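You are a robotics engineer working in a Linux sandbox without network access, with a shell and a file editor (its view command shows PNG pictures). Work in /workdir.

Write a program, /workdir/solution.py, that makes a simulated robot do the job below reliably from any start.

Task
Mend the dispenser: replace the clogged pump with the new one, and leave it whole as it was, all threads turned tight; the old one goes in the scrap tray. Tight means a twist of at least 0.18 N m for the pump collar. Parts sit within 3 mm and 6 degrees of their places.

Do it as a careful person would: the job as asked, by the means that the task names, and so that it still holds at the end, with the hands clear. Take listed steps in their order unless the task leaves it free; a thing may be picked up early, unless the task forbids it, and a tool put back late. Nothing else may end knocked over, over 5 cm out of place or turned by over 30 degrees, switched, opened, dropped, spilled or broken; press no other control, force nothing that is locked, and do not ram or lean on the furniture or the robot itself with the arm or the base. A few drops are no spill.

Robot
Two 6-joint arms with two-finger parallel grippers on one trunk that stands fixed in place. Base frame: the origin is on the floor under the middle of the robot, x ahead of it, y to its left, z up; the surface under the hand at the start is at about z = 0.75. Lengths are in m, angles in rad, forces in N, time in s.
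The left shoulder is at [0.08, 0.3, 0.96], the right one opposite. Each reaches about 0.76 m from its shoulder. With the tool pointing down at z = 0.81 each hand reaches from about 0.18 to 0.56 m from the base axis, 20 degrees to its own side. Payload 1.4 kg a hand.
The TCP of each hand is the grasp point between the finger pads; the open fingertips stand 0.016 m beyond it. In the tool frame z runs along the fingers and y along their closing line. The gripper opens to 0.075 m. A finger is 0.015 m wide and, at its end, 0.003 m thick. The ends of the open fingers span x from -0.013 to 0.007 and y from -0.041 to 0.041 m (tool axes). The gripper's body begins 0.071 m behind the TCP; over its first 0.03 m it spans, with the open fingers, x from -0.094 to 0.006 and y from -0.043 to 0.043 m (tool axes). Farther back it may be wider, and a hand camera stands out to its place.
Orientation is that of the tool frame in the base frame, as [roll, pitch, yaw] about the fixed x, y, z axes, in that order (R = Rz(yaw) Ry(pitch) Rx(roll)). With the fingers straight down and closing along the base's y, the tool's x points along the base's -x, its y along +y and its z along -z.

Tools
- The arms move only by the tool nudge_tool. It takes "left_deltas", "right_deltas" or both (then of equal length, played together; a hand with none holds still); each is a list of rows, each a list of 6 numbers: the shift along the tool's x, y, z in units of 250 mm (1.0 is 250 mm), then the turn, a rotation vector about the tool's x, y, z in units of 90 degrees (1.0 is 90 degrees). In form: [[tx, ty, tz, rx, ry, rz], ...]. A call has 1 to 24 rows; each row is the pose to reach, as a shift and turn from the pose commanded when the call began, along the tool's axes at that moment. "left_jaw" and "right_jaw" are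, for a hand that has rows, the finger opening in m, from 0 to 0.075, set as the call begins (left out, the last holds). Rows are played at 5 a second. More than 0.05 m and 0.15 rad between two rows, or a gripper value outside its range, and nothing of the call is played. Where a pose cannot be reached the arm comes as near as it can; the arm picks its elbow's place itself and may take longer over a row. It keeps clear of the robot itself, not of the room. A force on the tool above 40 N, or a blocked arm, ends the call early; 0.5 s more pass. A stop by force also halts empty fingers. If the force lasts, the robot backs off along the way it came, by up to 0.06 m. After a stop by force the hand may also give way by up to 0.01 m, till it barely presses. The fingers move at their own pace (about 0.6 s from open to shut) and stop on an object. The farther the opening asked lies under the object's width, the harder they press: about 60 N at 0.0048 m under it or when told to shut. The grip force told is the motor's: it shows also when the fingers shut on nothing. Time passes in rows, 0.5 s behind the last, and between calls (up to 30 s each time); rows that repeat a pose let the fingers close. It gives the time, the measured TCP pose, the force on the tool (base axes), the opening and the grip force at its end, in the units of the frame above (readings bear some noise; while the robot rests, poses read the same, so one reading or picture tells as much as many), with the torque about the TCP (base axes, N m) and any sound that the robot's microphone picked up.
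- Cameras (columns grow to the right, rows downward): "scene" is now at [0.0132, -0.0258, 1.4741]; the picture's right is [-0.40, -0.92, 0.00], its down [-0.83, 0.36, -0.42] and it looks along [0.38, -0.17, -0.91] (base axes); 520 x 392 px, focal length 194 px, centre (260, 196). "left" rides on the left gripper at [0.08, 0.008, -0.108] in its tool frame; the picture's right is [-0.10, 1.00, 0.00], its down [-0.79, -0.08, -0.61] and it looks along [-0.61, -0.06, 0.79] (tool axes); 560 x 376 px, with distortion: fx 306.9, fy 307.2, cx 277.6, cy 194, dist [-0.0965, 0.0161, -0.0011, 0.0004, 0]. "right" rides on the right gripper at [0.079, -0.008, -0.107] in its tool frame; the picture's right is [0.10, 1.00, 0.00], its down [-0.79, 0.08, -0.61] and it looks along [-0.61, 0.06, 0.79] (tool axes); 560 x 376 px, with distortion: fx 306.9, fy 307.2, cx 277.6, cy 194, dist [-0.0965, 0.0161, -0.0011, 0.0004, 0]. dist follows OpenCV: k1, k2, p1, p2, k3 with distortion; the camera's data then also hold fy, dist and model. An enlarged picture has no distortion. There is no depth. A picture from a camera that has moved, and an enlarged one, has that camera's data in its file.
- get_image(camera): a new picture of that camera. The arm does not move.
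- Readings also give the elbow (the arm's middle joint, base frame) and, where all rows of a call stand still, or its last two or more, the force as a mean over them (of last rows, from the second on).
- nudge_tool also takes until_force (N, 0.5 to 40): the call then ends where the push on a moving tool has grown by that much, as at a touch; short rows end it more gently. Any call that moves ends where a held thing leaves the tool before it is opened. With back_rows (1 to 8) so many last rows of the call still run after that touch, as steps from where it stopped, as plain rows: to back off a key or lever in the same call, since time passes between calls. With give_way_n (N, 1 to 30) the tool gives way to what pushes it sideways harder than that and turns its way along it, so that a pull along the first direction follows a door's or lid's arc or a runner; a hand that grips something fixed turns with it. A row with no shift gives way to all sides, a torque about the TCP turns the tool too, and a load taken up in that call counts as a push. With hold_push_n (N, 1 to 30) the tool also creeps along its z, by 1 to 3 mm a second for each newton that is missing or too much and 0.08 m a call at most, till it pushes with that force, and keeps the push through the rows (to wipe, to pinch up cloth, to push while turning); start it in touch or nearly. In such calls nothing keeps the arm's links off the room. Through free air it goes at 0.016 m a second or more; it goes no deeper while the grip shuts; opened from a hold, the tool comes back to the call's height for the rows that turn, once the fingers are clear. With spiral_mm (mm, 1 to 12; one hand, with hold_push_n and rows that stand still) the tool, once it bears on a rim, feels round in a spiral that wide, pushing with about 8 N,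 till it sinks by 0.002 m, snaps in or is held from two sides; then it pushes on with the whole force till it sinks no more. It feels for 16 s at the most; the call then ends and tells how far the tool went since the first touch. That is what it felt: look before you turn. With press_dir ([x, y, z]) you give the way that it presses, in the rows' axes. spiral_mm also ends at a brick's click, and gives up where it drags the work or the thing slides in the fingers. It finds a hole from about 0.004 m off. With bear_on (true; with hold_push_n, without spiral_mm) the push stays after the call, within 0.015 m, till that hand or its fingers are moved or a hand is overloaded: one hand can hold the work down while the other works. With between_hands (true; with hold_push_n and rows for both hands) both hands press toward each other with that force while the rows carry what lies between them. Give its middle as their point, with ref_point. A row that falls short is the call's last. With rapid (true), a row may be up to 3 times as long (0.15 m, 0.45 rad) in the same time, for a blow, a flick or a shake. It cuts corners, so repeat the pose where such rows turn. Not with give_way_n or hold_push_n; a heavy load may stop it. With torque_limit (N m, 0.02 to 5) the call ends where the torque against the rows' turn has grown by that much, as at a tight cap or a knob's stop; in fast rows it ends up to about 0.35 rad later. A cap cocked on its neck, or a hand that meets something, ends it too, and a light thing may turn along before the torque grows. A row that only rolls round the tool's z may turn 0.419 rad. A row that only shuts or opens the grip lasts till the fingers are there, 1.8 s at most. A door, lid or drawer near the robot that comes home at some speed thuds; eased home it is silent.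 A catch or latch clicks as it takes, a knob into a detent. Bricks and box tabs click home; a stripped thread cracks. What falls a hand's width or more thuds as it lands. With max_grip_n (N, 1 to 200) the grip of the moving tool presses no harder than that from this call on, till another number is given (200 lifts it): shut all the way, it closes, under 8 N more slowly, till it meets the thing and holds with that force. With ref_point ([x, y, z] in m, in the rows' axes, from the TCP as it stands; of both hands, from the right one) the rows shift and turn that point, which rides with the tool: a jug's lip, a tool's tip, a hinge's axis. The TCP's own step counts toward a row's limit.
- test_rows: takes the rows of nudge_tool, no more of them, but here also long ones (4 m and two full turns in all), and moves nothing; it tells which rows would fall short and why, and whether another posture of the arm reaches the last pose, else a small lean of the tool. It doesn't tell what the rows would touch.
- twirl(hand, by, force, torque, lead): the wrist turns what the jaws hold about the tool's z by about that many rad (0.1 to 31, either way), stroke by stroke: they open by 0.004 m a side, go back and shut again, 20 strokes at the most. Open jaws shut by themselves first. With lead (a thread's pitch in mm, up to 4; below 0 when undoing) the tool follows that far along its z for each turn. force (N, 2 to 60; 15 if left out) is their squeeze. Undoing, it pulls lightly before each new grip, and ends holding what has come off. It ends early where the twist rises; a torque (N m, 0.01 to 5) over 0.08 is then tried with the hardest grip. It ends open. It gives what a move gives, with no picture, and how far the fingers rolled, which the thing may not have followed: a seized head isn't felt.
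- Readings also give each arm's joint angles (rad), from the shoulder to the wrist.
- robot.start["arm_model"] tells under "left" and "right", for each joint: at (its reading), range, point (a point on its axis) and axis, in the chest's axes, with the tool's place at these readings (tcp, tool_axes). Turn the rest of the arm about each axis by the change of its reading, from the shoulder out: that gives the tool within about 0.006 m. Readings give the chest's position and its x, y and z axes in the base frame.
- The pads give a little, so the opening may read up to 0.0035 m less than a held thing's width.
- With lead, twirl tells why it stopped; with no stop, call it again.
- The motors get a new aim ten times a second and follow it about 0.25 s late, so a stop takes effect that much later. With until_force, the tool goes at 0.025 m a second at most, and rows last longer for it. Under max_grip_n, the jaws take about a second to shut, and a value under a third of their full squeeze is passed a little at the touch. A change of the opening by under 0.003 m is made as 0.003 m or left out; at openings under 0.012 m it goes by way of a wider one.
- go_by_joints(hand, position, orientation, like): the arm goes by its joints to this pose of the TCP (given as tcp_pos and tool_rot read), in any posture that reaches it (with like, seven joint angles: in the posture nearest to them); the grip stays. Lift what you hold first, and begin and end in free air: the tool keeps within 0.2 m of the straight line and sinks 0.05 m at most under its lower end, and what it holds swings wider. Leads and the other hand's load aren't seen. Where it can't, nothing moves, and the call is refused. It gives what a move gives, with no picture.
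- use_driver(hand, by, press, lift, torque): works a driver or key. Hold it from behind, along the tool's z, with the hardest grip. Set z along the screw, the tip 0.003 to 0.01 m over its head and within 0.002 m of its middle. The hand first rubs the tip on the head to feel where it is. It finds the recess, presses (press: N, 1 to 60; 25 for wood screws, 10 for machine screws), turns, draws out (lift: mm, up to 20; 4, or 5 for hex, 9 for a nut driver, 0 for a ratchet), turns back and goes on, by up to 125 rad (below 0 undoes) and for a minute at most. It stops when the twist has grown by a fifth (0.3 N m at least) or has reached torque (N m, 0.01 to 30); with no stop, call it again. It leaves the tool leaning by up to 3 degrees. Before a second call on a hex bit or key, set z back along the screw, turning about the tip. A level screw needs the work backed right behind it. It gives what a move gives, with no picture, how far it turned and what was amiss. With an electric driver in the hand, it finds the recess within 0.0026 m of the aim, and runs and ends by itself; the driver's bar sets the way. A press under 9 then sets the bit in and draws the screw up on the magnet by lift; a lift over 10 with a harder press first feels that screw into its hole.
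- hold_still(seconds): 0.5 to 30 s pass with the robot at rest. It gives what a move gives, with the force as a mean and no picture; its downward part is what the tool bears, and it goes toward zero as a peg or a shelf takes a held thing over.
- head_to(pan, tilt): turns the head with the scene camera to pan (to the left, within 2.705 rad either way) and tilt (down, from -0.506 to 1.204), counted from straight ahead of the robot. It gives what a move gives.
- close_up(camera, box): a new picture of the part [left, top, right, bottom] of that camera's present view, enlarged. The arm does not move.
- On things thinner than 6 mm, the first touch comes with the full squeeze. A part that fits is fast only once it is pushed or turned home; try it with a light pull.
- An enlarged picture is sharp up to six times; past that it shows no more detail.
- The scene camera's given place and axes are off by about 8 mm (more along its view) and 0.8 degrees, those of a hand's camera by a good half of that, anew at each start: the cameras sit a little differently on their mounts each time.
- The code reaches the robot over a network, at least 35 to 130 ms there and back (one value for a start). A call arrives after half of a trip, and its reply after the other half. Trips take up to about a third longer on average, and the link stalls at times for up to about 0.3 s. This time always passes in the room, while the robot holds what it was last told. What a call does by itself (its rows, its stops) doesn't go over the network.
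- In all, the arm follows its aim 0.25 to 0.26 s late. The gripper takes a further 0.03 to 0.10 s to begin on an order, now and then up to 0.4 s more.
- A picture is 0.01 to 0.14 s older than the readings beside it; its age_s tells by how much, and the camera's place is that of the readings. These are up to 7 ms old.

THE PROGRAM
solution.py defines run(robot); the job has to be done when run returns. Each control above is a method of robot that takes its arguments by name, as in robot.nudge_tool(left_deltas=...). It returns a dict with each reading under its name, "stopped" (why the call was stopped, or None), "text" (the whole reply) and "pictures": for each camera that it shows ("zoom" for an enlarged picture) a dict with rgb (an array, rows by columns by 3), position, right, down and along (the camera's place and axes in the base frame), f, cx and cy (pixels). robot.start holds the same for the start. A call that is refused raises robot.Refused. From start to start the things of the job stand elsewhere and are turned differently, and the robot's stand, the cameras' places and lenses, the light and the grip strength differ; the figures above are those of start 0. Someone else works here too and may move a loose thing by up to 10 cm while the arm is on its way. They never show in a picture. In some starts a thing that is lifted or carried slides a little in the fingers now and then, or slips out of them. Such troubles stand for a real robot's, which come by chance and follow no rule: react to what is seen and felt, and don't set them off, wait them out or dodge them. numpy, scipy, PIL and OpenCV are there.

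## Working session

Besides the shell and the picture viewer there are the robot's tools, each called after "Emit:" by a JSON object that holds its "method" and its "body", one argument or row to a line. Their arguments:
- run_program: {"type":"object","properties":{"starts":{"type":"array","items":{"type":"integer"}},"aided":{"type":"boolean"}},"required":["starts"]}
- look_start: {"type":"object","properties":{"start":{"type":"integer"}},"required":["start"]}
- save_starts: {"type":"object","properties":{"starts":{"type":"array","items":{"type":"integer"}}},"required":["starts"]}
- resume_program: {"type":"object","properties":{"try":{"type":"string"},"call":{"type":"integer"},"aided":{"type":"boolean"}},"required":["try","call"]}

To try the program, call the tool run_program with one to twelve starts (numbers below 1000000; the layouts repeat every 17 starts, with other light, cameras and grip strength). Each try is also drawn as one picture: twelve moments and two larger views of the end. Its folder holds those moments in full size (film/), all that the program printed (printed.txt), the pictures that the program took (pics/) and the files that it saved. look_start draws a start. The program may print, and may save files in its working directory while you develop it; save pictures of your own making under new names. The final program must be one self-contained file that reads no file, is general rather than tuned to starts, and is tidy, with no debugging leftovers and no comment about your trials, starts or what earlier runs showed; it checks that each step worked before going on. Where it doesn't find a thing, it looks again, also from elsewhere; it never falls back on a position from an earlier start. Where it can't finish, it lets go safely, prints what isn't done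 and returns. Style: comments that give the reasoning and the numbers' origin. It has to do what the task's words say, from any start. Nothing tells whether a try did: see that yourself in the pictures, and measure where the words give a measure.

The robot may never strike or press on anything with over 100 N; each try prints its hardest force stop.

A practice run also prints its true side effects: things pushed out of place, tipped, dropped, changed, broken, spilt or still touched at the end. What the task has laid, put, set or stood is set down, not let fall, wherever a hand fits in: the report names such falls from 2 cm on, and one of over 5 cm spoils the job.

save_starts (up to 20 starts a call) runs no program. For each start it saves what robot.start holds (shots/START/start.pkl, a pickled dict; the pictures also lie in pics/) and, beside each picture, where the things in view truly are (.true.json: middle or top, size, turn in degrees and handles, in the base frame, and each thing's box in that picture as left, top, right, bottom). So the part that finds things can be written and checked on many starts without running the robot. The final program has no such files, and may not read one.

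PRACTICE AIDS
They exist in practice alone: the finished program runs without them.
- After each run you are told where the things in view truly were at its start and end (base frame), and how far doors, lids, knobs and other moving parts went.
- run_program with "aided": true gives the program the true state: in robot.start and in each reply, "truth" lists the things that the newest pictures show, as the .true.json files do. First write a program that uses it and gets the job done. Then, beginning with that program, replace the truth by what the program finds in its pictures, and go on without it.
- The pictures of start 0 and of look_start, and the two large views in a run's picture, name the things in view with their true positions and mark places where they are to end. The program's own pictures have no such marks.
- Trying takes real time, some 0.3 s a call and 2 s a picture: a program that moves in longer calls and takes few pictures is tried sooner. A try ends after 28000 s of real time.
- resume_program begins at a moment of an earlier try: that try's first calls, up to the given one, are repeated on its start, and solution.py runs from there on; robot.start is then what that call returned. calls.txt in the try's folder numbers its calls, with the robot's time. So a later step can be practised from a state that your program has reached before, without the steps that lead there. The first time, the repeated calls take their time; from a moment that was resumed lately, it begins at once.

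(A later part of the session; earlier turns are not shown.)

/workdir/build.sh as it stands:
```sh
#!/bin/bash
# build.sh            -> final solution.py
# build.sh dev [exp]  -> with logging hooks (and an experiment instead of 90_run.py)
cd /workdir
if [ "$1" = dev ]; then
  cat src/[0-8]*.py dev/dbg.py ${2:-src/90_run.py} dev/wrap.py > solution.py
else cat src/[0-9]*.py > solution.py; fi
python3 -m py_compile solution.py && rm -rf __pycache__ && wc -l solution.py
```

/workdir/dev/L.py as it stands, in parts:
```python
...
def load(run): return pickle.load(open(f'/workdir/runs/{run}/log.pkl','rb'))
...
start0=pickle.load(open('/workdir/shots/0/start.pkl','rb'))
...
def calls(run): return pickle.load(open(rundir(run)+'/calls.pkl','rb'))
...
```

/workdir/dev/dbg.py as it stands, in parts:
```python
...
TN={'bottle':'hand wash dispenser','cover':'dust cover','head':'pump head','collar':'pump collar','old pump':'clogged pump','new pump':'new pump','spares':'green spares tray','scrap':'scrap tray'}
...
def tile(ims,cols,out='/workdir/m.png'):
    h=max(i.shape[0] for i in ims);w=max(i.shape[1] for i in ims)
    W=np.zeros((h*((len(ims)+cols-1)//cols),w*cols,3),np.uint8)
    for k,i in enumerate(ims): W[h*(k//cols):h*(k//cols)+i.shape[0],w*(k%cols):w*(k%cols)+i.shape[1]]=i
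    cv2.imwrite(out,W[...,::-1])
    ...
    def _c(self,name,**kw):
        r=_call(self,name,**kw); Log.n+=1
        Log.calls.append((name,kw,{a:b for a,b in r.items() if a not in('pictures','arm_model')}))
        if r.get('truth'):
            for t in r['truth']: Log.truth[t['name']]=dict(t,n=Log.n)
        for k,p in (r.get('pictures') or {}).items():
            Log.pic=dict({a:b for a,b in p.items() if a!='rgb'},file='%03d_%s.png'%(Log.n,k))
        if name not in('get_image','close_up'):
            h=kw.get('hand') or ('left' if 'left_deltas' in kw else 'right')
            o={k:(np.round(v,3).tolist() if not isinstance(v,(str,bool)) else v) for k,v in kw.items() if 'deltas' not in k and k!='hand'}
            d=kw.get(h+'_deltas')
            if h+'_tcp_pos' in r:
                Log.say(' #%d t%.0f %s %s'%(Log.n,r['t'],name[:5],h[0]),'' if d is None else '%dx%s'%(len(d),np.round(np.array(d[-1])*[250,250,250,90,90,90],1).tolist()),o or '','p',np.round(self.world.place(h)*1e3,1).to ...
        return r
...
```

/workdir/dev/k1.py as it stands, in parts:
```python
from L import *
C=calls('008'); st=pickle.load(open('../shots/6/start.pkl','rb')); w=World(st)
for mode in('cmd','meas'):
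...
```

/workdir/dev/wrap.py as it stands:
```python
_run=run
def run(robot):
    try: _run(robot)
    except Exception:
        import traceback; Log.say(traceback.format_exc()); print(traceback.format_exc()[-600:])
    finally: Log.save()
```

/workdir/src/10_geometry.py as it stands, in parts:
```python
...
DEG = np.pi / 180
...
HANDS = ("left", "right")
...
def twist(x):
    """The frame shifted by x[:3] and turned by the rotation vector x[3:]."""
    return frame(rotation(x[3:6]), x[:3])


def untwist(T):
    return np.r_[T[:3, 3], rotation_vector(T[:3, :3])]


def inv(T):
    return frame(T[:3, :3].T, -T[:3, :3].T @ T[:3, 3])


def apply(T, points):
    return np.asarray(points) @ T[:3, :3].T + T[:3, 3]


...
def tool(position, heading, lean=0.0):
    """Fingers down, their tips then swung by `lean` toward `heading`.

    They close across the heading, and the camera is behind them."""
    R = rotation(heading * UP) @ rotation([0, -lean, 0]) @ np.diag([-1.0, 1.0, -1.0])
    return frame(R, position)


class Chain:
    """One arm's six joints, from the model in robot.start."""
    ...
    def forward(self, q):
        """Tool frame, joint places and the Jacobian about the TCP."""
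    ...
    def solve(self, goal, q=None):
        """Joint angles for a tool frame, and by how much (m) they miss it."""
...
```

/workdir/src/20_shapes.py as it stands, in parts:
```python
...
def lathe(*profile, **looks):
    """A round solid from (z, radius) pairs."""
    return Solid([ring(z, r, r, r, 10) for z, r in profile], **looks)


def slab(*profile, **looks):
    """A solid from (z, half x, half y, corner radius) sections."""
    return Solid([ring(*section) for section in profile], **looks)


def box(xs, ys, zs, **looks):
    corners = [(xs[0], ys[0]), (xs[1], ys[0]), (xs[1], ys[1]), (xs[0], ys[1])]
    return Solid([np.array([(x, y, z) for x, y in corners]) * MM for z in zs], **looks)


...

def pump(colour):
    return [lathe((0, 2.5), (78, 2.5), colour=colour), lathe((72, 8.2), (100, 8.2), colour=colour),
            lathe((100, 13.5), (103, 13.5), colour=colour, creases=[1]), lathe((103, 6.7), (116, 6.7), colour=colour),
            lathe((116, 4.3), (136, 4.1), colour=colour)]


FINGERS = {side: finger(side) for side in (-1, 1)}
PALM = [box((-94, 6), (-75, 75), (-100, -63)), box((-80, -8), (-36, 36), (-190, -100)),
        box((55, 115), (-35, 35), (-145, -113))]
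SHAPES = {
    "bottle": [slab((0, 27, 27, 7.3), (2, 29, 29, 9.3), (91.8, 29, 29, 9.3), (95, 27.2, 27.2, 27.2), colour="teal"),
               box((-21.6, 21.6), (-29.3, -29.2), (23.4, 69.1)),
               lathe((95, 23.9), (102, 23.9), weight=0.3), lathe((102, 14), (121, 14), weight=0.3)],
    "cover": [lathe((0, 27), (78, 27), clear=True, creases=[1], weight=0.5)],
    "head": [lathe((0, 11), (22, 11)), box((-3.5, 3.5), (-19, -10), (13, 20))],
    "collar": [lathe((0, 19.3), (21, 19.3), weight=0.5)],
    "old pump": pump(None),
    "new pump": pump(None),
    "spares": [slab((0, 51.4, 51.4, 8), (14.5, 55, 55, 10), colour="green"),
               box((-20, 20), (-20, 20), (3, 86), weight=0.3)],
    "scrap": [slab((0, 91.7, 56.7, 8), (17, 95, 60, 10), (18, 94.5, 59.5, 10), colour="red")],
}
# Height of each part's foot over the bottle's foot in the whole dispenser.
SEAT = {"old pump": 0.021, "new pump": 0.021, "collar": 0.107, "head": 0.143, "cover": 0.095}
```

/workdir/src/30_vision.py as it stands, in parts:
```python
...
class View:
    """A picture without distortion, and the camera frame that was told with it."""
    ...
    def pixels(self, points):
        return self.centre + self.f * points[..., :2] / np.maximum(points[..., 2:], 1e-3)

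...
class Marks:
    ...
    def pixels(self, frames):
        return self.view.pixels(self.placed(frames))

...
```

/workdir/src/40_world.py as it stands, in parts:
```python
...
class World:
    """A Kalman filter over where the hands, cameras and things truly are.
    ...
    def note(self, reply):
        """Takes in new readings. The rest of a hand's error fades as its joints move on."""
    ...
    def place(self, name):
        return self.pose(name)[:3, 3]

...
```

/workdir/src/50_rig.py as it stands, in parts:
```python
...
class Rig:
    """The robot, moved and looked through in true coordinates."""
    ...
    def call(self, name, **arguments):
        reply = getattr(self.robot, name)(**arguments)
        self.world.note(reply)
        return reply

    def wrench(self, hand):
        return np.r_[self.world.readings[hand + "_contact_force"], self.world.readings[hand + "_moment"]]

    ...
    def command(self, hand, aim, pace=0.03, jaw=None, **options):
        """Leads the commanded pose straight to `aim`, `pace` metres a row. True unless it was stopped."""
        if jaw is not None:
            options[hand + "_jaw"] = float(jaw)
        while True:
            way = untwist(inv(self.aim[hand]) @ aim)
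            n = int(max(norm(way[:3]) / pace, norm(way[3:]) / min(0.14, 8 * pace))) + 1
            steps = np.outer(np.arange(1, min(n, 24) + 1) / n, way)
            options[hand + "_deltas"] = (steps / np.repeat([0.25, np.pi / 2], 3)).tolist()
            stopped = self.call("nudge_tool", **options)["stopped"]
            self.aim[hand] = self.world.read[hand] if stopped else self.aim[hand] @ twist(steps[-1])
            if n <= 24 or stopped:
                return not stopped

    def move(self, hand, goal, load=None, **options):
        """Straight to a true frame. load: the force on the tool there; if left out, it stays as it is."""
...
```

View /workdir/m.png

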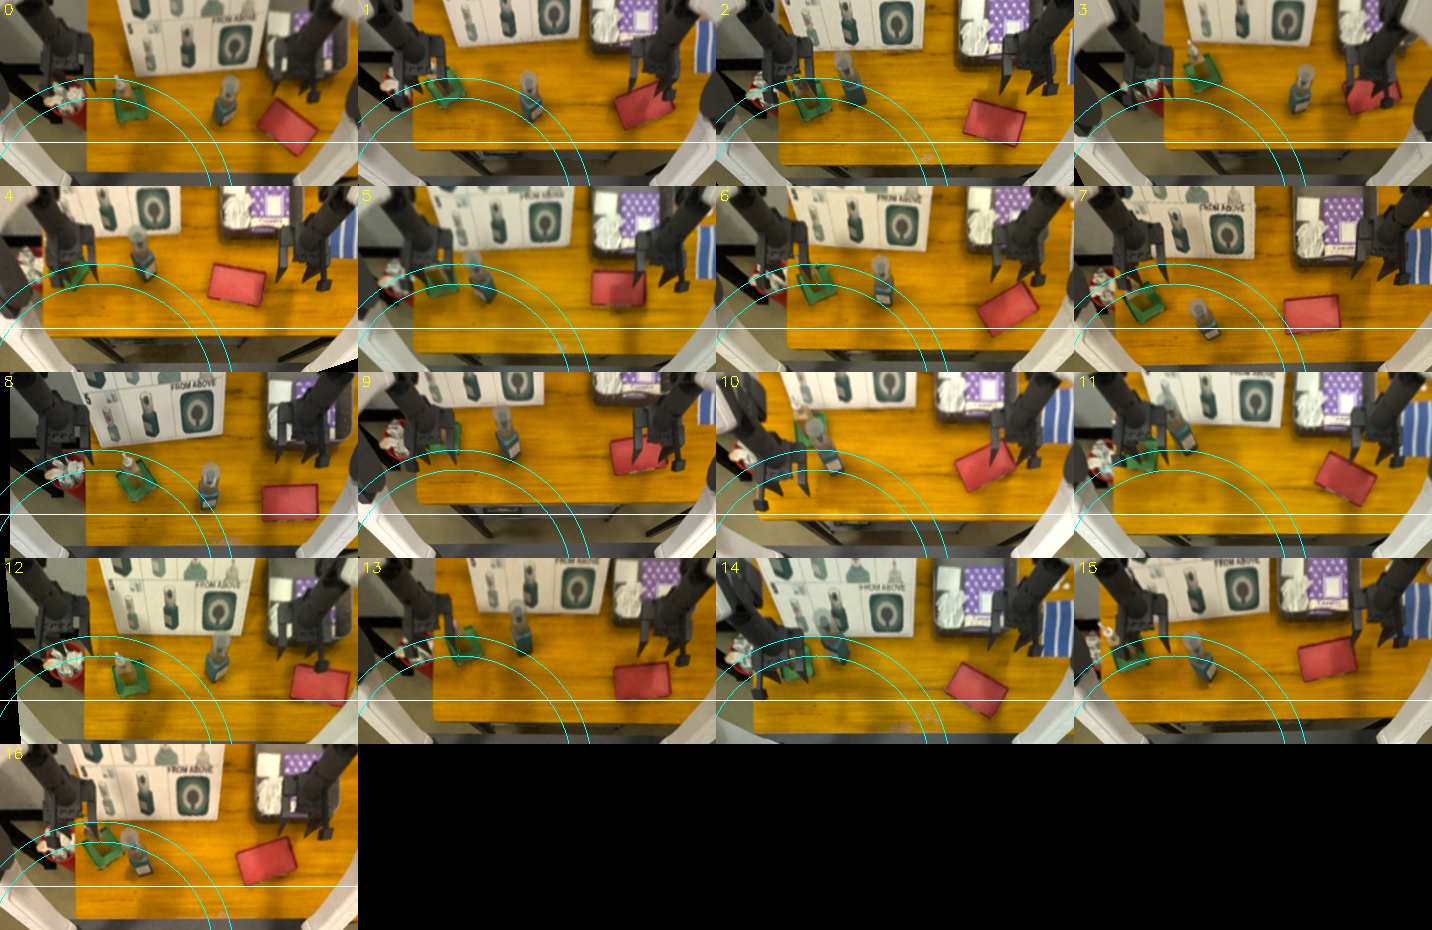

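```bash
cd /workdir && python3 - <<'EOF'
import re
s=open('src/20_shapes.py').read()
a=s.index('def pump(colour)'); b=s.index('FINGERS = ')
s=s[:a]+'''# Dip tube, body, flange, boss and stem.
PUMP = [lathe((0, 2.4), (62, 2.4)), lathe((62, 3.5), (70, 8.5), (100, 8.5)),
        lathe((100, 13.5), (103.2, 13.5), creases=[1]), lathe((103.2, 7), (113.4, 7), (115, 5.9)),
        lathe((115, 4.3), (134.4, 4.3), (136, 3.2))]
'''+s[b:]
a=s.index('SHAPES = {'); b=s.index('# Height of each')
s=s[:a]+'''SHAPES = {
    "bottle": [slab((0, 27, 27, 8), (2, 29, 29, 10), (92.5, 29, 29, 10), (95, 27.7, 27.7, 13), colour="teal"),
               box((-21.6, 21.6), (-29.3, -29.2), (23.4, 69.1)),  # the label
               lathe((95, 23.8), (101.6, 23.8), (102.5, 22.8), weight=0.5),
               lathe((102, 14), (121, 14), weight=0.5), lathe((120.9, 10), (121.1, 10), weight=0.5)],
    "cover": [lathe((0, 27), (78, 27), clear=True, creases=[1], weight=0.5)],
    "head": [lathe((0, 11), (22, 11)), box((-3.5, 3.5), (-19, -10), (13, 20))],
    "collar": [lathe((0, 19.3), (21, 19.3), creases=[1], weight=0.5), lathe((20.9, 8), (21.1, 8), weight=0.5)],
    "old pump": PUMP,
    "new pump": PUMP,
    "spares": [slab((0, 51.4, 51.4, 8), (16, 55, 55, 9), colour="green"),
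               box((-21.8, 21.8), (-21.8, 21.8), (3, 86), creases=[1], weight=0.4)],
    "scrap": [slab((0, 91.7, 56.7, 8), (17, 95, 60, 10), (18, 94.5, 59.5, 10), colour="red")],
}
'''+s[b:]
open('src/20_shapes.py','w').write(s)
EOF
cat > dev/e10.py <<'EOF'
def run(robot):
    g=Rig(robot); w=g.world; T={t['name']:t for t in robot.start['truth']}
    for h,sg in(('left',1),('right',-1)):
        p=w.place(h); g.move(h,tool([p[0],p[1],.97],0,12*DEG)); g.move(h,tool([.26,.42*sg,1.0],30*DEG*sg,25*DEG))
    g.call('head_to',pan=0,tilt=1.1)
    P={}
    P['full']=g.call('get_image',camera='scene')['pictures']['scene']; g.full['scene']=v=View(P['full']); w.scene_told=v.told
    c=v.pixels(apply(inv(v.told),[.42,0,.75]))
    r=g.call('close_up',camera='scene',box=[int(c[0]-150),int(c[1]-113),int(c[0]+150),int(c[1]+113)]); P['table']=r['pictures']['zoom']; P['truth']=r['truth']
    for n in('bottle','spares','scrap'):
        c=v.pixels(apply(inv(v.told),T[TN[n]]['centre']))
        P[n]=g.call('close_up',camera='scene',box=[int(c[0]-44),int(c[1]-33),int(c[0]+44),int(c[1]+33)])['pictures']['zoom']
    for h in HANDS: P[h]=g.call('get_image',camera=h)['pictures'][h]
    P['start']=robot.start; P['readings']={k:v for k,v in w.readings.items() if k!='pictures'}
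    pickle.dump(P,open('scan.pkl','wb'))
EOF
./build.sh dev dev/e10.py; cd dev; python3 - <<'EOF'
from L import *
c=Chain(start0['arm_model']['left'],np.array(start0['chest position']))
np.set_printoptions(precision=3)
print(c.zero,c.limits.T,c.points,c.axes,c.tcp,sep='\n')
t=time.time(); print(c.solve(tool([.26,.42,1.0],30*DEG,25*DEG))); print(time.time()-t)
EOF
```

```text
823 solution.py
[ 0.001  0.471  1.623  1.045  1.574 -0.002]
[[-2.583 -1.536  0.035 -1.536  0.035 -2.059]
 [ 3.019  2.059  3.054  1.536  3.107  2.059]]
[[0.06  0.3   0.919]
 [0.08  0.3   0.96 ]
 [0.2   0.3   1.195]
 [0.442 0.3   1.125]
 [0.482 0.3   1.051]
 [0.442 0.3   1.015]]
[[ 0.     0.    -1.   ]
 [ 0.     1.     0.   ]
 [ 0.     1.     0.   ]
 [ 0.     1.     0.   ]
 [ 1.    -0.     0.002]
 [-0.002 -0.004  1.   ]]
[[-1.     0.003  0.002  0.399]
 [ 0.003  1.     0.004  0.301]
 [-0.002  0.004 -1.     0.884]
 [ 0.     0.     0.     1.   ]]
(array([-0.543, -0.383,  2.069,  1.02 ,  1.563, -0.017]), np.float64(8.490725666775061e-07))
0.00182342529296875
```

Emit:
{"method": "run_program", "body": {
  "starts": [17,26,27,28,31,33],
  "aided": true
}}

```text
start 17: the program ran to its end; ended at 8 s after 12 calls; force stops 0; side effects: none; picture: runs/015_start17/film.png
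truly, at the start (base frame, m): hand wash dispenser middle [0.384, -0.127, 0.81], turned -57.0 degrees; new pump middle [0.422, 0.195, 0.826], turned -82.0 degrees; pump head middle [0.38, -0.129, 0.904], turned -57.0 degrees; pump collar middle [0.384, -0.127, 0.867], turned -57.0 degrees; dust cover middle [0.384, -0.127, 0.884], turned -57.0 degrees; disp scrap top [0.345, -0.354, 0.754], turned -127.0 degrees; scrap tray middle [0.345, -0.354, 0.759], turned -127.0 degrees; green spares tray middle [0.422, 0.195, 0.793], turned -82.0 degrees; crumpled wet wipe middle [0.594, -0.326, 0.762], its own corners [[0.528, -0.287, 0.778], [0.56, -0.363, 0.753], [0.63, -0.38, 0.77], [0.619, -0.283, 0.753]], 54% lying open; pack of wet wipes middle [0.64, -0.442, 0.759]; plastic basket middle [0.673, -0.393, 0.788], turned -90.0 degrees; folded wet wipe middle [0.708, -0.32, 0.755], its own corners [[0.675, -0.282, 0.753], [0.674, -0.282, 0.753], [0.675, -0.283, 0.754], [0.676, -0.282, 0.754]], 27% lying open; leaflet middle [0.634, -0.027, 0.883], turned -85.0 degrees
truly, at the end (base frame, m): hand wash dispenser middle [0.384, -0.127, 0.81], turned -57.0 degrees; new pump middle [0.422, 0.195, 0.826], turned -82.0 degrees; pump head middle [0.38, -0.129, 0.904], turned -57.0 degrees; pump collar middle [0.384, -0.127, 0.867], turned -57.0 degrees; dust cover middle [0.384, -0.127, 0.884], turned -57.0 degrees; disp scrap top [0.345, -0.354, 0.754], turned -127.0 degrees; scrap tray middle [0.345, -0.354, 0.759], turned -127.0 degrees; green spares tray middle [0.422, 0.195, 0.793], turned -82.0 degrees; crumpled wet wipe middle [0.594, -0.326, 0.762], its own corners [[0.528, -0.287, 0.778], [0.56, -0.363, 0.753], [0.63, -0.38, 0.77], [0.619, -0.283, 0.753]], 54%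 lying open

start 26: the program ran to its end; ended at 8 s after 12 calls; force stops 0; side effects: none; picture: runs/015_start26/film.png
truly, at the start (base frame, m): hand wash dispenser middle [0.505, 0.114, 0.81], turned -49.0 degrees; new pump middle [0.553, 0.345, 0.826], turned -94.0 degrees; pump head middle [0.502, 0.112, 0.904], turned -49.0 degrees; pump collar middle [0.505, 0.114, 0.867], turned -49.0 degrees; dust cover middle [0.505, 0.114, 0.884], turned -49.0 degrees; clogged pump middle [0.505, 0.114, 0.839], turned -49.0 degrees; disp scrap top [0.493, -0.332, 0.754], turned -81.0 degrees; scrap tray middle [0.493, -0.332, 0.759], turned -81.0 degrees; green spares tray middle [0.553, 0.345, 0.793], turned -94.0 degrees; leaflet middle [0.762, 0.21, 0.883], turned -89.0 degrees; crumpled wet wipe middle [0.744, -0.226, 0.762], its own corners [[0.678, -0.187, 0.778], [0.71, -0.263, 0.753], [0.78, -0.28, 0.77], [0.769, -0.183, 0.753]], 54% lying open; fresh wet wipe middle [0.79, -0.341, 0.76], its own corners [[0.714, -0.322, 0.76], [0.715, -0.36, 0.76], [0.865, -0.36, 0.76], [0.864, -0.322, 0.76]], 65% lying open; pack of wet wipes middle [0.79, -0.342, 0.759]; plastic basket middle [0.823, -0.293, 0.788], turned -90.0 degrees
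truly, at the end (base frame, m): hand wash dispenser middle [0.505, 0.114, 0.81], turned -49.0 degrees; new pump middle [0.553, 0.345, 0.826], turned -94.0 degrees; pump head middle [0.502, 0.112, 0.904], turned -49.0 degrees; pump collar middle [0.505, 0.114, 0.867], turned -49.0 degrees; dust cover middle [0.505, 0.114, 0.884], turned -49.0 degrees; disp scrap top [0.493, -0.332, 0.754], turned -81.0 degrees; scrap tray middle [0.493, -0.332, 0.759], turned -81.0 degrees; green spares tray middle [0.553, 0.345, 0.793], turned -94.0 degrees

start 27: the program ran to its end; ended at 8 s after 12 calls; force stops 0; side effects: none; picture: runs/015_start27/film.png
truly, at the start (base frame, m): hand wash dispenser middle [0.462, 0.227, 0.81], turned -67.0 degrees; new pump middle [0.579, 0.306, 0.826], turned -84.0 degrees; pump head middle [0.458, 0.225, 0.904], turned -67.0 degrees; pump collar middle [0.462, 0.227, 0.867], turned -67.0 degrees; dust cover middle [0.462, 0.227, 0.884], turned -67.0 degrees; disp scrap top [0.465, -0.294, 0.754], turned -64.0 degrees; scrap tray middle [0.465, -0.294, 0.759], turned -64.0 degrees; green spares tray middle [0.579, 0.306, 0.793], turned -84.0 degrees; crumpled wet wipe middle [0.694, -0.176, 0.762], its own corners [[0.628, -0.137, 0.778], [0.66, -0.213, 0.753], [0.73, -0.23, 0.77], [0.719, -0.133, 0.753]], 54% lying open; fresh wet wipe middle [0.74, -0.291, 0.76], its own corners [[0.664, -0.272, 0.76], [0.665, -0.31, 0.76], [0.815, -0.31, 0.76], [0.814, -0.272, 0.76]], 65% lying open; pack of wet wipes middle [0.74, -0.292, 0.759]; plastic basket middle [0.773, -0.243, 0.788], turned -90.0 degrees; dish cloth middle [0.643, -0.592, 0.751], its own corners [[0.548, -0.493, 0.751], [0.543, -0.681, 0.751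], [0.731, -0.688, 0.751], [0.737, -0.5, 0.751]], 100% lying open
truly, at the end (base frame, m): hand wash dispenser middle [0.462, 0.227, 0.81], turned -67.0 degrees; new pump middle [0.579, 0.306, 0.826], turned -84.0 degrees; pump head middle [0.458, 0.225, 0.904], turned -67.0 degrees; pump collar middle [0.462, 0.227, 0.867], turned -67.0 degrees; dust cover middle [0.462, 0.227, 0.884], turned -67.0 degrees; clogged pump middle [0.462, 0.227, 0.839], turned -67.0 degrees; disp scrap top [0.465, -0.294, 0.754], turned -64.0 degrees; scrap tray middle [0.465, -0.294, 0.759], turned -64.0 degrees; green spares tray middle [0.579, 0.306, 0.793], turned -84.0 degrees

start 28: the program ran to its end; ended at 8 s after 12 calls; force stops 0; side effects: none; picture: runs/015_start28/film.png
truly, at the start (base frame, m): hand wash dispenser middle [0.531, 0.244, 0.81], turned -48.0 degrees; pump head middle [0.528, 0.241, 0.904], turned -48.0 degrees; pump collar middle [0.531, 0.244, 0.867], turned -48.0 degrees; dust cover middle [0.531, 0.244, 0.884], turned -48.0 degrees; clogged pump middle [0.531, 0.244, 0.839], turned -48.0 degrees; disp scrap top [0.415, -0.298, 0.754], turned -118.0 degrees; scrap tray middle [0.415, -0.298, 0.759], turned -118.0 degrees; green spares tray middle [0.5, 0.4, 0.793], turned -96.0 degrees; crumpled wet wipe middle [0.644, -0.176, 0.762], its own corners [[0.578, -0.137, 0.778], [0.61, -0.213, 0.753], [0.68, -0.23, 0.77], [0.669, -0.133, 0.753]], 54% lying open; fresh wet wipe middle [0.69, -0.291, 0.76], its own corners [[0.614, -0.272, 0.76], [0.615, -0.31, 0.76], [0.765, -0.31, 0.76], [0.764, -0.272, 0.76]], 65% lying open; pack of wet wipes middle [0.69, -0.292, 0.759]; leaflet middle [0.701, 0.131, 0.883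], turned -93.0 degrees; plastic basket middle [0.723, -0.243, 0.788], turned -90.0 degrees; dish cloth middle [0.593, -0.592, 0.751], its own corners [[0.498, -0.493, 0.751], [0.493, -0.681, 0.751], [0.681, -0.688, 0.751], [0.687, -0.5, 0.751]], 100% lying open; folded wet wipe middle [0.758, -0.17, 0.755], its own corners [[0.725, -0.132, 0.753], [0.724, -0.132, 0.753], [0.725, -0.133, 0.754], [0.726, -0.132, 0.754]], 27% lying open
truly, at the end (base frame, m): hand wash dispenser middle [0.531, 0.244, 0.81], turned -48.0 degrees; new pump middle [0.5, 0.4, 0.826], turned -96.0 degrees; pump head middle [0.528, 0.241, 0.904], turned -48.0 degrees; pump collar middle [0.531, 0.244, 0.867], turned -48.0 degrees; dust cover middle [0.531, 0.244, 0.884], turned -48.0 degrees; clogged pump middle [0.531, 0.244, 0.839], turned -48.0 degrees; disp scrap top [0.415, -0.298, 0.754], turned -118.0 degrees; scrap tray middle [0.415, -0.298, 0.759], turned -118.0 degrees; green spares tray middle [0.5, 0.4, 0.793], turned -96.0 degrees

start 31: the program ran to its end; ended at 8 s after 12 calls; force stops 0; side effects: none; picture: runs/015_start31/film.png
truly, at the start (base frame, m): hand wash dispenser middle [0.451, 0.198, 0.81], turned -114.0 degrees; new pump middle [0.425, 0.348, 0.826], turned -80.0 degrees; pump head middle [0.447, 0.2, 0.904], turned -114.0 degrees; pump collar middle [0.451, 0.198, 0.867], turned -114.0 degrees; dust cover middle [0.451, 0.198, 0.884], turned -114.0 degrees; disp scrap top [0.33, -0.266, 0.754], turned -120.0 degrees; scrap tray middle [0.33, -0.266, 0.759], turned -120.0 degrees; green spares tray middle [0.425, 0.348, 0.793], turned -80.0 degrees; crumpled wet wipe middle [0.594, -0.176, 0.762], its own corners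 [[0.528, -0.137, 0.778], [0.56, -0.213, 0.753], [0.63, -0.23, 0.77], [0.619, -0.133, 0.753]], 54% lying open; fresh wet wipe middle [0.64, -0.291, 0.76], its own corners [[0.564, -0.272, 0.76], [0.565, -0.31, 0.76], [0.715, -0.31, 0.76], [0.714, -0.272, 0.76]], 65% lying open; pack of wet wipes middle [0.64, -0.292, 0.759]; plastic basket middle [0.673, -0.243, 0.788], turned -90.0 degrees; leaflet middle [0.611, 0.161, 0.883], turned -90.0 degrees; dish cloth middle [0.543, -0.592, 0.751], its own corners [[0.448, -0.493, 0.751], [0.443, -0.681, 0.751], [0.631, -0.688, 0.751], [0.637, -0.5, 0.751]], 100% lying open; folded wet wipe middle [0.708, -0.17, 0.755], its own corners [[0.675, -0.132, 0.753], [0.674, -0.132, 0.753], [0.675, -0.133, 0.754], [0.676, -0.132, 0.754]], 27% lying open
truly, at the end (base frame, m): hand wash dispenser middle [0.451, 0.198, 0.81], turned -114.0 degrees; new pump middle [0.425, 0.348, 0.826], turned -80.0 degrees; pump head middle [0.447, 0.2, 0.904], turned -114.0 degrees; pump collar middle [0.451, 0.198, 0.867], turned -114.0 degrees; dust cover middle [0.451, 0.198, 0.884], turned -114.0 degrees; disp scrap top [0.33, -0.266, 0.754], turned -120.0 degrees; green spares tray middle [0.425, 0.348, 0.793], turned -80.0 degrees; scrap tray middle [0.33, -0.266, 0.759], turned -120.0 degrees; dish cloth middle [0.543, -0.592, 0.751], its own corners [[0.448, -0.493, 0.751], [0.443, -0.681, 0.751], [0.631, -0.688, 0.751], [0.637, -0.5, 0.751]], 100% lying open
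truly, parts that move: spray bottle trigger turns from 0 (shut) to 20 (open) degrees: -0 at the start, -0 to -0 on the way, -0 at the end

start 33: the program ran to its end; ended at 8 s after 12 calls; force stops 0; side effects: none; picture: runs/015_start33/film.png
truly, at the start (base frame, m): hand wash dispenser middle [0.364, 0.158, 0.81], turned -74.0 degrees; new pump middle [0.429, 0.296, 0.826], turned -56.0 degrees; pump head middle [0.36, 0.157, 0.904], turned -74.0 degrees; pump collar middle [0.364, 0.158, 0.867], turned -74.0 degrees; dust cover middle [0.364, 0.158, 0.884], turned -74.0 degrees; clogged pump middle [0.364, 0.158, 0.839], turned -74.0 degrees; disp scrap top [0.381, -0.265, 0.754], turned -72.0 degrees; green spares tray middle [0.429, 0.296, 0.793], turned -56.0 degrees; scrap tray middle [0.381, -0.265, 0.759], turned -72.0 degrees; crumpled wet wipe middle [0.594, -0.276, 0.762], its own corners [[0.528, -0.237, 0.778], [0.56, -0.313, 0.753], [0.63, -0.33, 0.77], [0.619, -0.233, 0.753]], 54% lying open; fresh wet wipe middle [0.64, -0.391, 0.76], its own corners [[0.564, -0.372, 0.76], [0.565, -0.41, 0.76], [0.715, -0.41, 0.76], [0.714, -0.372, 0.76]], 65% lying open; pack of wet wipes middle [0.64, -0.392, 0.759]; leaflet middle [0.624, 0.113, 0.883], turned -90.0 degrees; plastic basket middle [0.673, -0.343, 0.788], turned -90.0 degrees; folded wet wipe middle [0.708, -0.27, 0.755], its own corners [[0.675, -0.232, 0.753], [0.674, -0.232, 0.753], [0.675, -0.233, 0.754], [0.676, -0.232, 0.754]], 27% lying open; dish cloth middle [0.543, -0.692, 0.751], its own corners [[0.448, -0.593, 0.751], [0.443, -0.781, 0.751], [0.631, -0.788, 0.751], [0.637, -0.6, 0.751]], 100% lying open
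truly, at the end (base frame, m): hand wash dispenser middle [0.364, 0.158, 0.81], turned -74.0 degrees; new pump middle [0.429, 0.296, 0.826], turned -56.0 degrees; pump head middle [0.36, 0.157, 0.904], turned -74.0 degrees; pump collar middle [0.364, 0.158, 0.867], turned -74.0 degrees; dust cover middle [0.364, 0.158, 0.884], turned -74.0 degrees; disp scrap top [0.381, -0.265, 0.754], turned -72.0 degrees; scrap tray middle [0.381, -0.265, 0.759], turned -72.0 degrees; green spares tray middle [0.429, 0.296, 0.793], turned -56.0 degrees; crumpled wet wipe middle [0.594, -0.276, 0.762], its own corners [[0.528, -0.237, 0.778], [0.56, -0.313, 0.753], [0.63, -0.33, 0.77], [0.619, -0.233, 0.753]], 54% lying open; fresh wet wipe middle [0.64, -0.391, 0.76], its own corners [[0.564, -0.372, 0.76], [0.565, -0.41, 0.76], [0.715, -0.41, 0.76], [0.714, -0.372, 0.76]], 65% lying open; pack of wet wipes middle [0.64, -0.392, 0.759]
```

```bash
cd /workdir/dev && cat > d0.py <<'EOF'
from L import *
S=[pickle.load(open(f,'rb')) for f in sorted(glob.glob('../runs/015*/scan.pkl'))]
tile([s['table']['rgb'] for s in S]+[S[k]['bottle']['rgb'] for k in(2,3,4)],3)
print([(s['table']['f'],s['table']['rgb'].shape,s['bottle']['f']) for s in S])
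EOF
python3 d0.py
```

```text
[(372.2, (392, 520, 3), 1268.8), (369.7, (392, 520, 3), 1260.2), (424.0, (392, 520, 3), 1445.5), (418.1, (392, 520, 3), 1425.5), (365.9, (392, 520, 3), 1247.2), (337.4, (392, 520, 3), 1150.2)]
```

View /workdir/m.png

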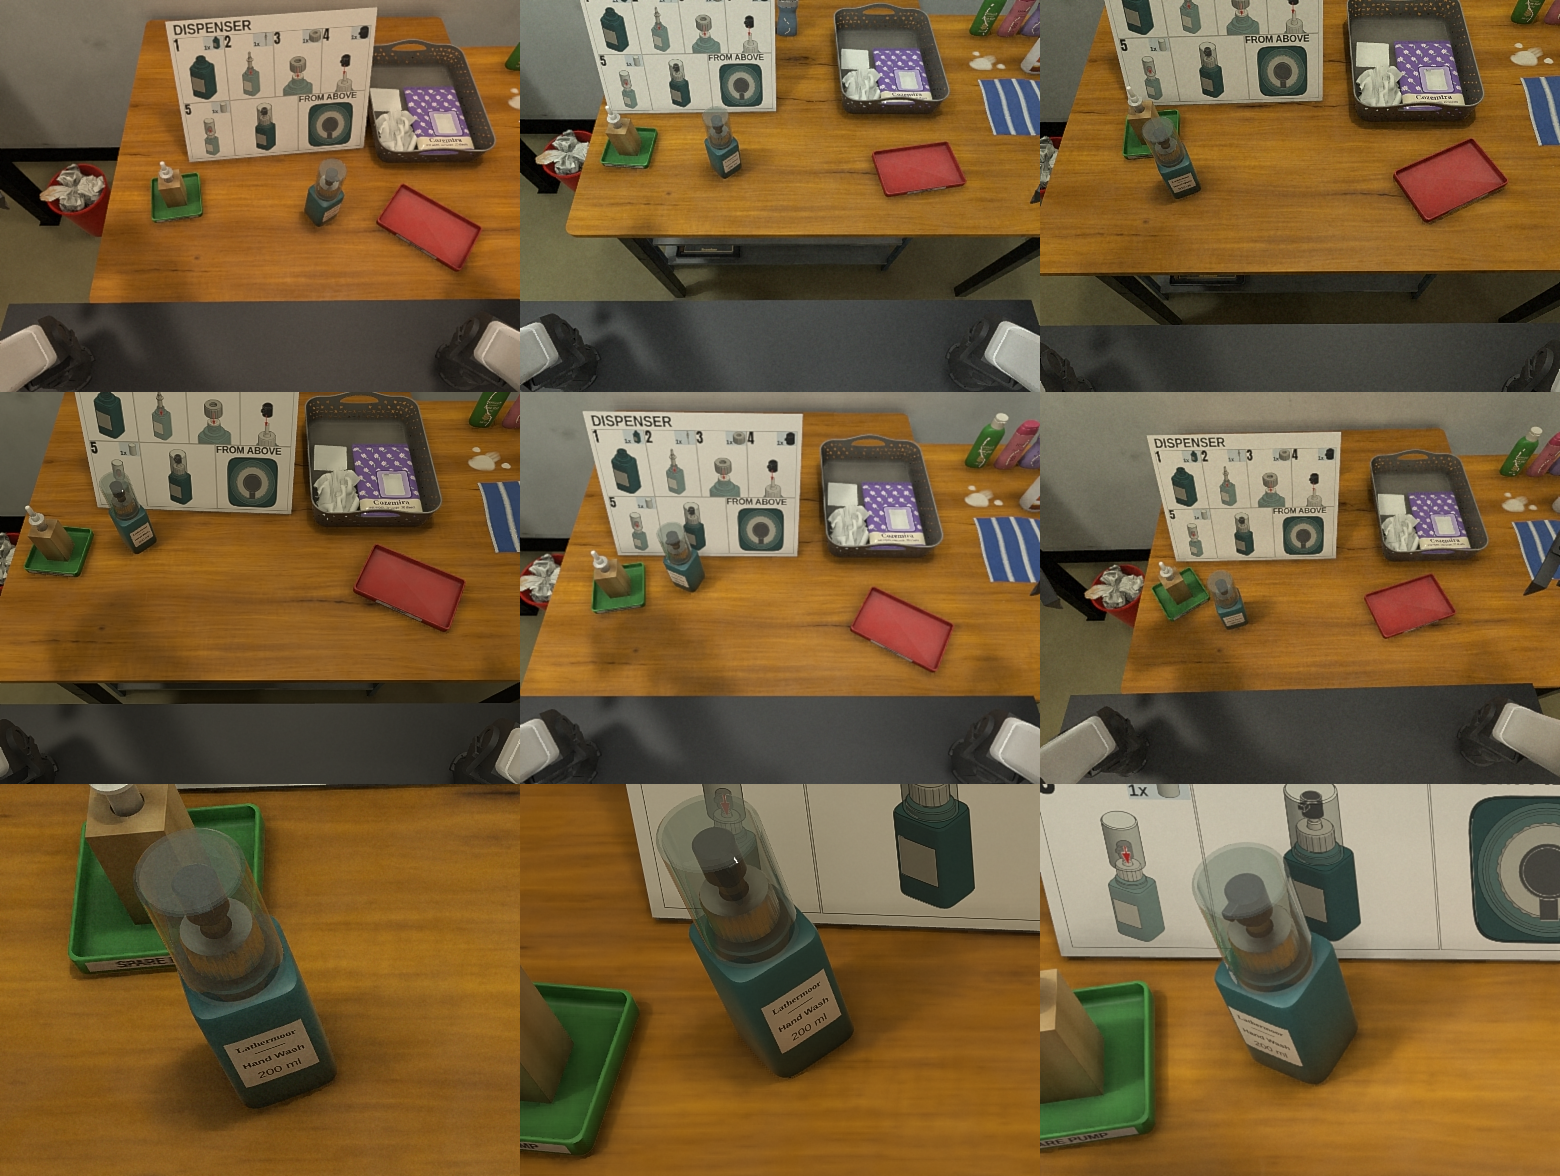

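```bash
cd /workdir/dev && cat > d1.py <<'EOF'
from L import *
np.set_printoptions(precision=3)
S=[pickle.load(open(f,'rb')) for f in sorted(glob.glob('../runs/015*/scan.pkl'))]
def hit(v,u,z):
    d=v.told[:3,:3]@np.r_[(np.array(u)-v.centre)/v.f,1]; return v.told[:3,3]+d*(z-v.told[2,3])/d[2]
v=View(S[5]['table'])
for z in(.85,.87,.89): print(z,[hit(v,u,z) for u in((30,303),(493,291))])
v=View(S[0]['table'])
for z in(.85,.87,.89): print(z,[hit(v,u,z) for u in((9,304),(260,302))])
tile([S[5]['full']['rgb'],S[5]['left']['rgb'],cv2.imread('../runs/014_start6/film/04_83s.png')[...,::-1]],3)
EOF
python3 d1.py; grep -a "#28[3-5]" ../runs/014*/log.txt | cut -c150-600
```

```text
0.85 [array([0.145, 0.421, 0.85 ]), array([ 0.166, -0.429,  0.85 ])]
0.87 [array([0.141, 0.408, 0.87 ]), array([ 0.162, -0.415,  0.87 ])]
0.89 [array([0.137, 0.394, 0.89 ]), array([ 0.157, -0.402,  0.89 ])]
0.85 [array([0.162, 0.421, 0.85 ]), array([0.165, 0.002, 0.85 ])]
0.87 [array([0.157, 0.408, 0.87 ]), array([0.16 , 0.002, 0.87 ])]
0.89 [array([0.153, 0.394, 0.89 ]), array([0.156, 0.002, 0.89 ])]
ight hand out of reach, approached as far as the arm can: row 13 (row 13: the arm would meet the robot's body; short by 0.01 m and 0.052 rad)

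h, approached as far as the arm can: row 1 (row 1: the arm would meet the robot's body; short by 0.024 m and 0.122 rad)
```

View /workdir/m.png

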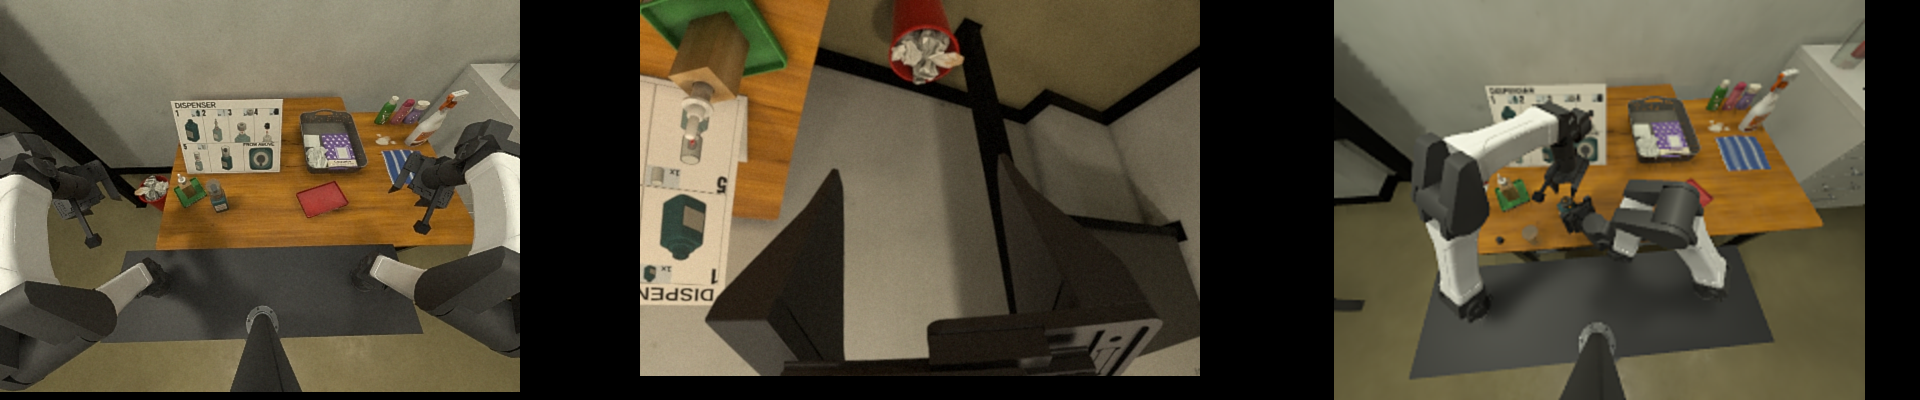

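```bash
cd /workdir/dev
cat > k3.py <<'EOF'
from L import *
C=calls('014'); ch={h:Chain(start0['arm_model'][h],np.array(start0['chest position'])) for h in HANDS}
st=pickle.load(open('../shots/6/start.pkl','rb')); w=World(st); aim=dict(w.read); K=np.array([75,75,75,10,10,10.]); E=[];Q=[];H=[]
for i,(name,kw,r) in enumerate(C[:240]):
    w.note(r)
    if name!='nudge_tool': continue
    h='left' if 'left_deltas' in kw else 'right'
    aim[h]=aim[h]@twist(np.array(kw[h+'_deltas'][-1])*np.repeat([.25,np.pi/2],3))
    c=w.chains[h]; q,_=c.solve(w.read[h],w.q[h]); T,_,J=c.forward(q); W=np.r_[r[h+'_contact_force'],r[h+'_moment']]
    A=w.read[h]@inv(T)@c.forward(q-J.T@W/K)[0]
    E.append(np.r_[(A-aim[h])[:3,3]*1e3,untwist(inv(aim[h])@A)[3:]/DEG]); Q.append((c.solve(aim[h],q)[0]-q)/DEG); H.append(h=='left')
E=np.array(E);Q=np.array(Q);H=np.array(H)
for m in(H,~H):
    print('mean',E[m].mean(0),'sd',E[m].std(0),'max',np.abs(E[m]).max(0)); print('lag pct',np.percentile(Q[m],[10,50,90],axis=0))
print([c[2]['text'] for c in C if c[0]=='nudge_tool'][10])
EOF
python3 k3.py; grep -a " look " ../runs/014*/log.txt | awk '{$1="";$2="";print}' | cut -c1-110 | sed -n '1,62p'
```

```text
mean [-1.55  0.57  7.04 -0.57 -0.55  0.16] sd [13.7   9.07  5.51  2.25  3.16  0.56] max [32.49 22.32 19.12  8.09  9.06  1.81]
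lag pct [[-0.28 -0.61 -0.29 -2.39 -0.84 -0.3 ]
 [-0.02  0.37  0.75 -1.63 -0.11 -0.  ]
 [ 0.15  1.16  1.38 -0.1   0.26  0.45]]
mean [-0.   -0.69  0.39  0.18  0.05  0.09] sd [7.7  2.75 9.34 0.9  2.3  1.34] max [17.95  7.93 19.95  2.27  5.15  3.87]
lag pct [[-0.05 -1.4  -1.13 -4.88 -0.3  -0.16]
 [ 0.03 -0.3  -0.51 -0.12  0.16  0.14]
 [ 0.21  0.57  0.22  0.28  0.67  0.32]]
t: 16.6
left_tcp_pos: [0.3003, 0.2997, 0.9625]
left_tool_rot: [-3.141, 0.356, -3.14]
left_contact_force: [1.1, -0.5, 0.4]
left_mean force: [0.69, -0.18, 0.26]
left_moment: [-0.03, 0.0, 0.07]
left_width: 0.0749
left_grip_force: 0.0
left_joint angles: [0.002, -0.286, 0.0, 2.138, 0.934, 1.573, 0.005]
left_elbow: [0.006, 0.2999, 1.213]
right_tcp_pos: [0.4023, 0.0386, 0.8295]
right_tool_rot: [3.021, 1.373, -1.839]
right_contact_force: [-0.3, -1.0, 1.2]
right_mean force: [-0.72, -0.7, 0.72]
right_moment: [0.02, 0.04, 0.02]
right_width: 0.0574
right_grip_force: 34.9
right_joint angles: [0.524, 0.73, 0.0, 2.227, -1.077, 0.695, -0.216]
right_elbow: [0.23, -0.2021, 1.157]
right joints allow a turn about the tool's z of: [2.269, -1.745]
chest position: [-0.0, -0.0001, 0.96]
chest axes: [[1.0, 0.0, 0.0], [0.0, 1.0, 0.0], [0.0, 0.0, 1.0]]
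head pan, tilt: [-0.087, 1.086]
  right x1.4 z2 1 bottle 0.90/118 old pump 0.64/11 collar 0.81/31 head 0.88/32 cover 0.88/80
  right x1.7 z2 0 bottle 0.91/144 old pump 0.43/14 collar 0.76/38 head 0.85/39 cover 0.88/99
  right x1.2 z2 1 bottle 0.76/146 old pump 0.43/7 collar 0.96/28 head 0.88/33 cover 0.78/74
  right x1.0 z2 0 bottle 0.70/127 old pump 0.60/5 collar 0.84/25 head 0.92/26 cover 0.83/66
  right x1.0 z2 0 bottle 0.42/131 old pump 0.00/0 collar 0.86/29 head 0.83/12 cover 0.75/36
  right x1.0 z2 0 bottle 0.53/130 old pump 0.00/0 collar 0.86/29 head 0.85/13 cover 0.71/34
  right x1.0 z2 0 bottle 0.72/131 old pump 0.00/0 collar 0.86/29 head 0.77/13 cover 0.74/35
  right x1.0 z2 0 bottle 0.66/133 old pump 0.00/0 collar 0.86/29 head 0.85/13 cover 0.79/34
  left x1.2 z2 2 bottle 0.51/120 old pump 0.33/3 collar 0.61/33 head 0.89/35 cover 0.75/105
  left x1.5 z2 0 bottle 0.55/128 old pump 0.75/4 collar 0.55/42 head 0.91/45 cover 0.81/133
  left x1.7 z2 1 bottle 0.51/151 old pump 1.00/2 collar 0.40/60 head 0.76/70 cover 0.90/198
  left x1.3 z2 2 bottle 0.53/144 old pump 0.40/5 collar 0.57/53 head 0.76/63 cover 0.88/177
  left x1.5 z2 1 bottle 0.53/167 old pump 0.00/5 collar 0.44/61 head 0.71/72
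  left x1.3 z2 0 cover 0.92/160
  left x2.9 z2 1 bottle 0.57/175 old pump 0.00/0 collar 0.53/100 head 0.85/106
  right x1.0 z2 0 bottle 0.66/133 old pump 0.00/0 collar 0.86/29 head 0.85/13
  left x1.3 z2 0 cover 0.93/160
  left x1.3 z2 0 cover 0.94/160
  left x1.3 z2 0 cover 0.93/185
  left x1.8 z2 1 cover 0.88/200
  left x1.8 z2 1 bottle 0.72/202 old pump 0.75/4 collar 0.62/63 head 0.80/74
  left x2.5 z2 0 bottle 0.13/143 old pump 0.50/4 collar 0.45/85 head 0.37/102
  left x2.1 z2 2 bottle 0.89/141 old pump 1.00/3 collar 0.37/83 head 0.81/101
  left x1.9 z2 1 bottle 0.90/131 old pump 0.50/6 collar 0.46/80 head 0.85/99
  left x1.8 z2 0 bottle 0.92/127 old pump 0.42/12 collar 0.48/71 head 0.86/57
  left x2.7 z2 1 head 0.85/84
  left x2.9 z2 1 bottle 0.81/191 old pump 0.56/77 collar 0.38/128
  left x2.7 z2 0 head 0.89/84
  left x2.7 z2 0 head 0.90/84
  left x2.8 z2 22 head 0.66/146
  left x3.5 z2 2 head 0.79/136
  left x2.1 z2 1 bottle 0.58/186 old pump 0.75/44 collar 0.52/75
  left x1.8 z2 1 bottle 0.56/190 old pump 0.77/47 collar 0.53/80
  left x1.4 z2 1 bottle 0.59/161 old pump 0.67/54 collar 0.66/79
  right x1.8 z2 0 bottle 0.39/106 old pump 1.00/7 collar 0.43/35
  left x2.2 z2 8 collar 0.87/91
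  left x2.1 z2 0 collar 0.90/86
  left x1.9 z2 2 bottle 0.63/179 old pump 0.80/69
  left x2.1 z2 0 collar 0.88/86
  left x2.1 z2 0 collar 0.91/86
  left x2.2 z2 9 collar 0.59/136
  left x3.0 z2 0 collar 0.43/138
  right x1.3 z2 2 bottle 0.58/188 old pump 0.88/40
  right x1.5 z2 2 bottle 0.82/194 old pump 0.85/46
  right x1.4 z2 1 bottle 0.83/175 old pump 0.55/58
  right x1.1 z2 3 bottle 0.75/133 old pump 0.72/58
  right x1.3 z2 6 scrap 0.81/36
  right x1.2 z2 6 scrap 0.75/56
  right x1.6 z2 0 bottle 0.19/57
  right x2.3 z2 0 bottle 0.18/82
  left x1.6 z2 1 spares 0.73/136 new pump 0.86/107
  left x1.9 z2 0 spares 0.70/158 new pump 0.85/124
  left x1.9 z2 1 spares 0.60/143 new pump 0.82/161
  left x1.3 z2 5 spares 0.74/144 new pump 0.84/134
  left x1.3 z2 0 new pump 0.81/182
  left x1.3 z2 0 new pump 0.83/184 bottle 0.26/50
  right x1.4 z2 0 new pump 0.00/0 bottle 0.02/48
```

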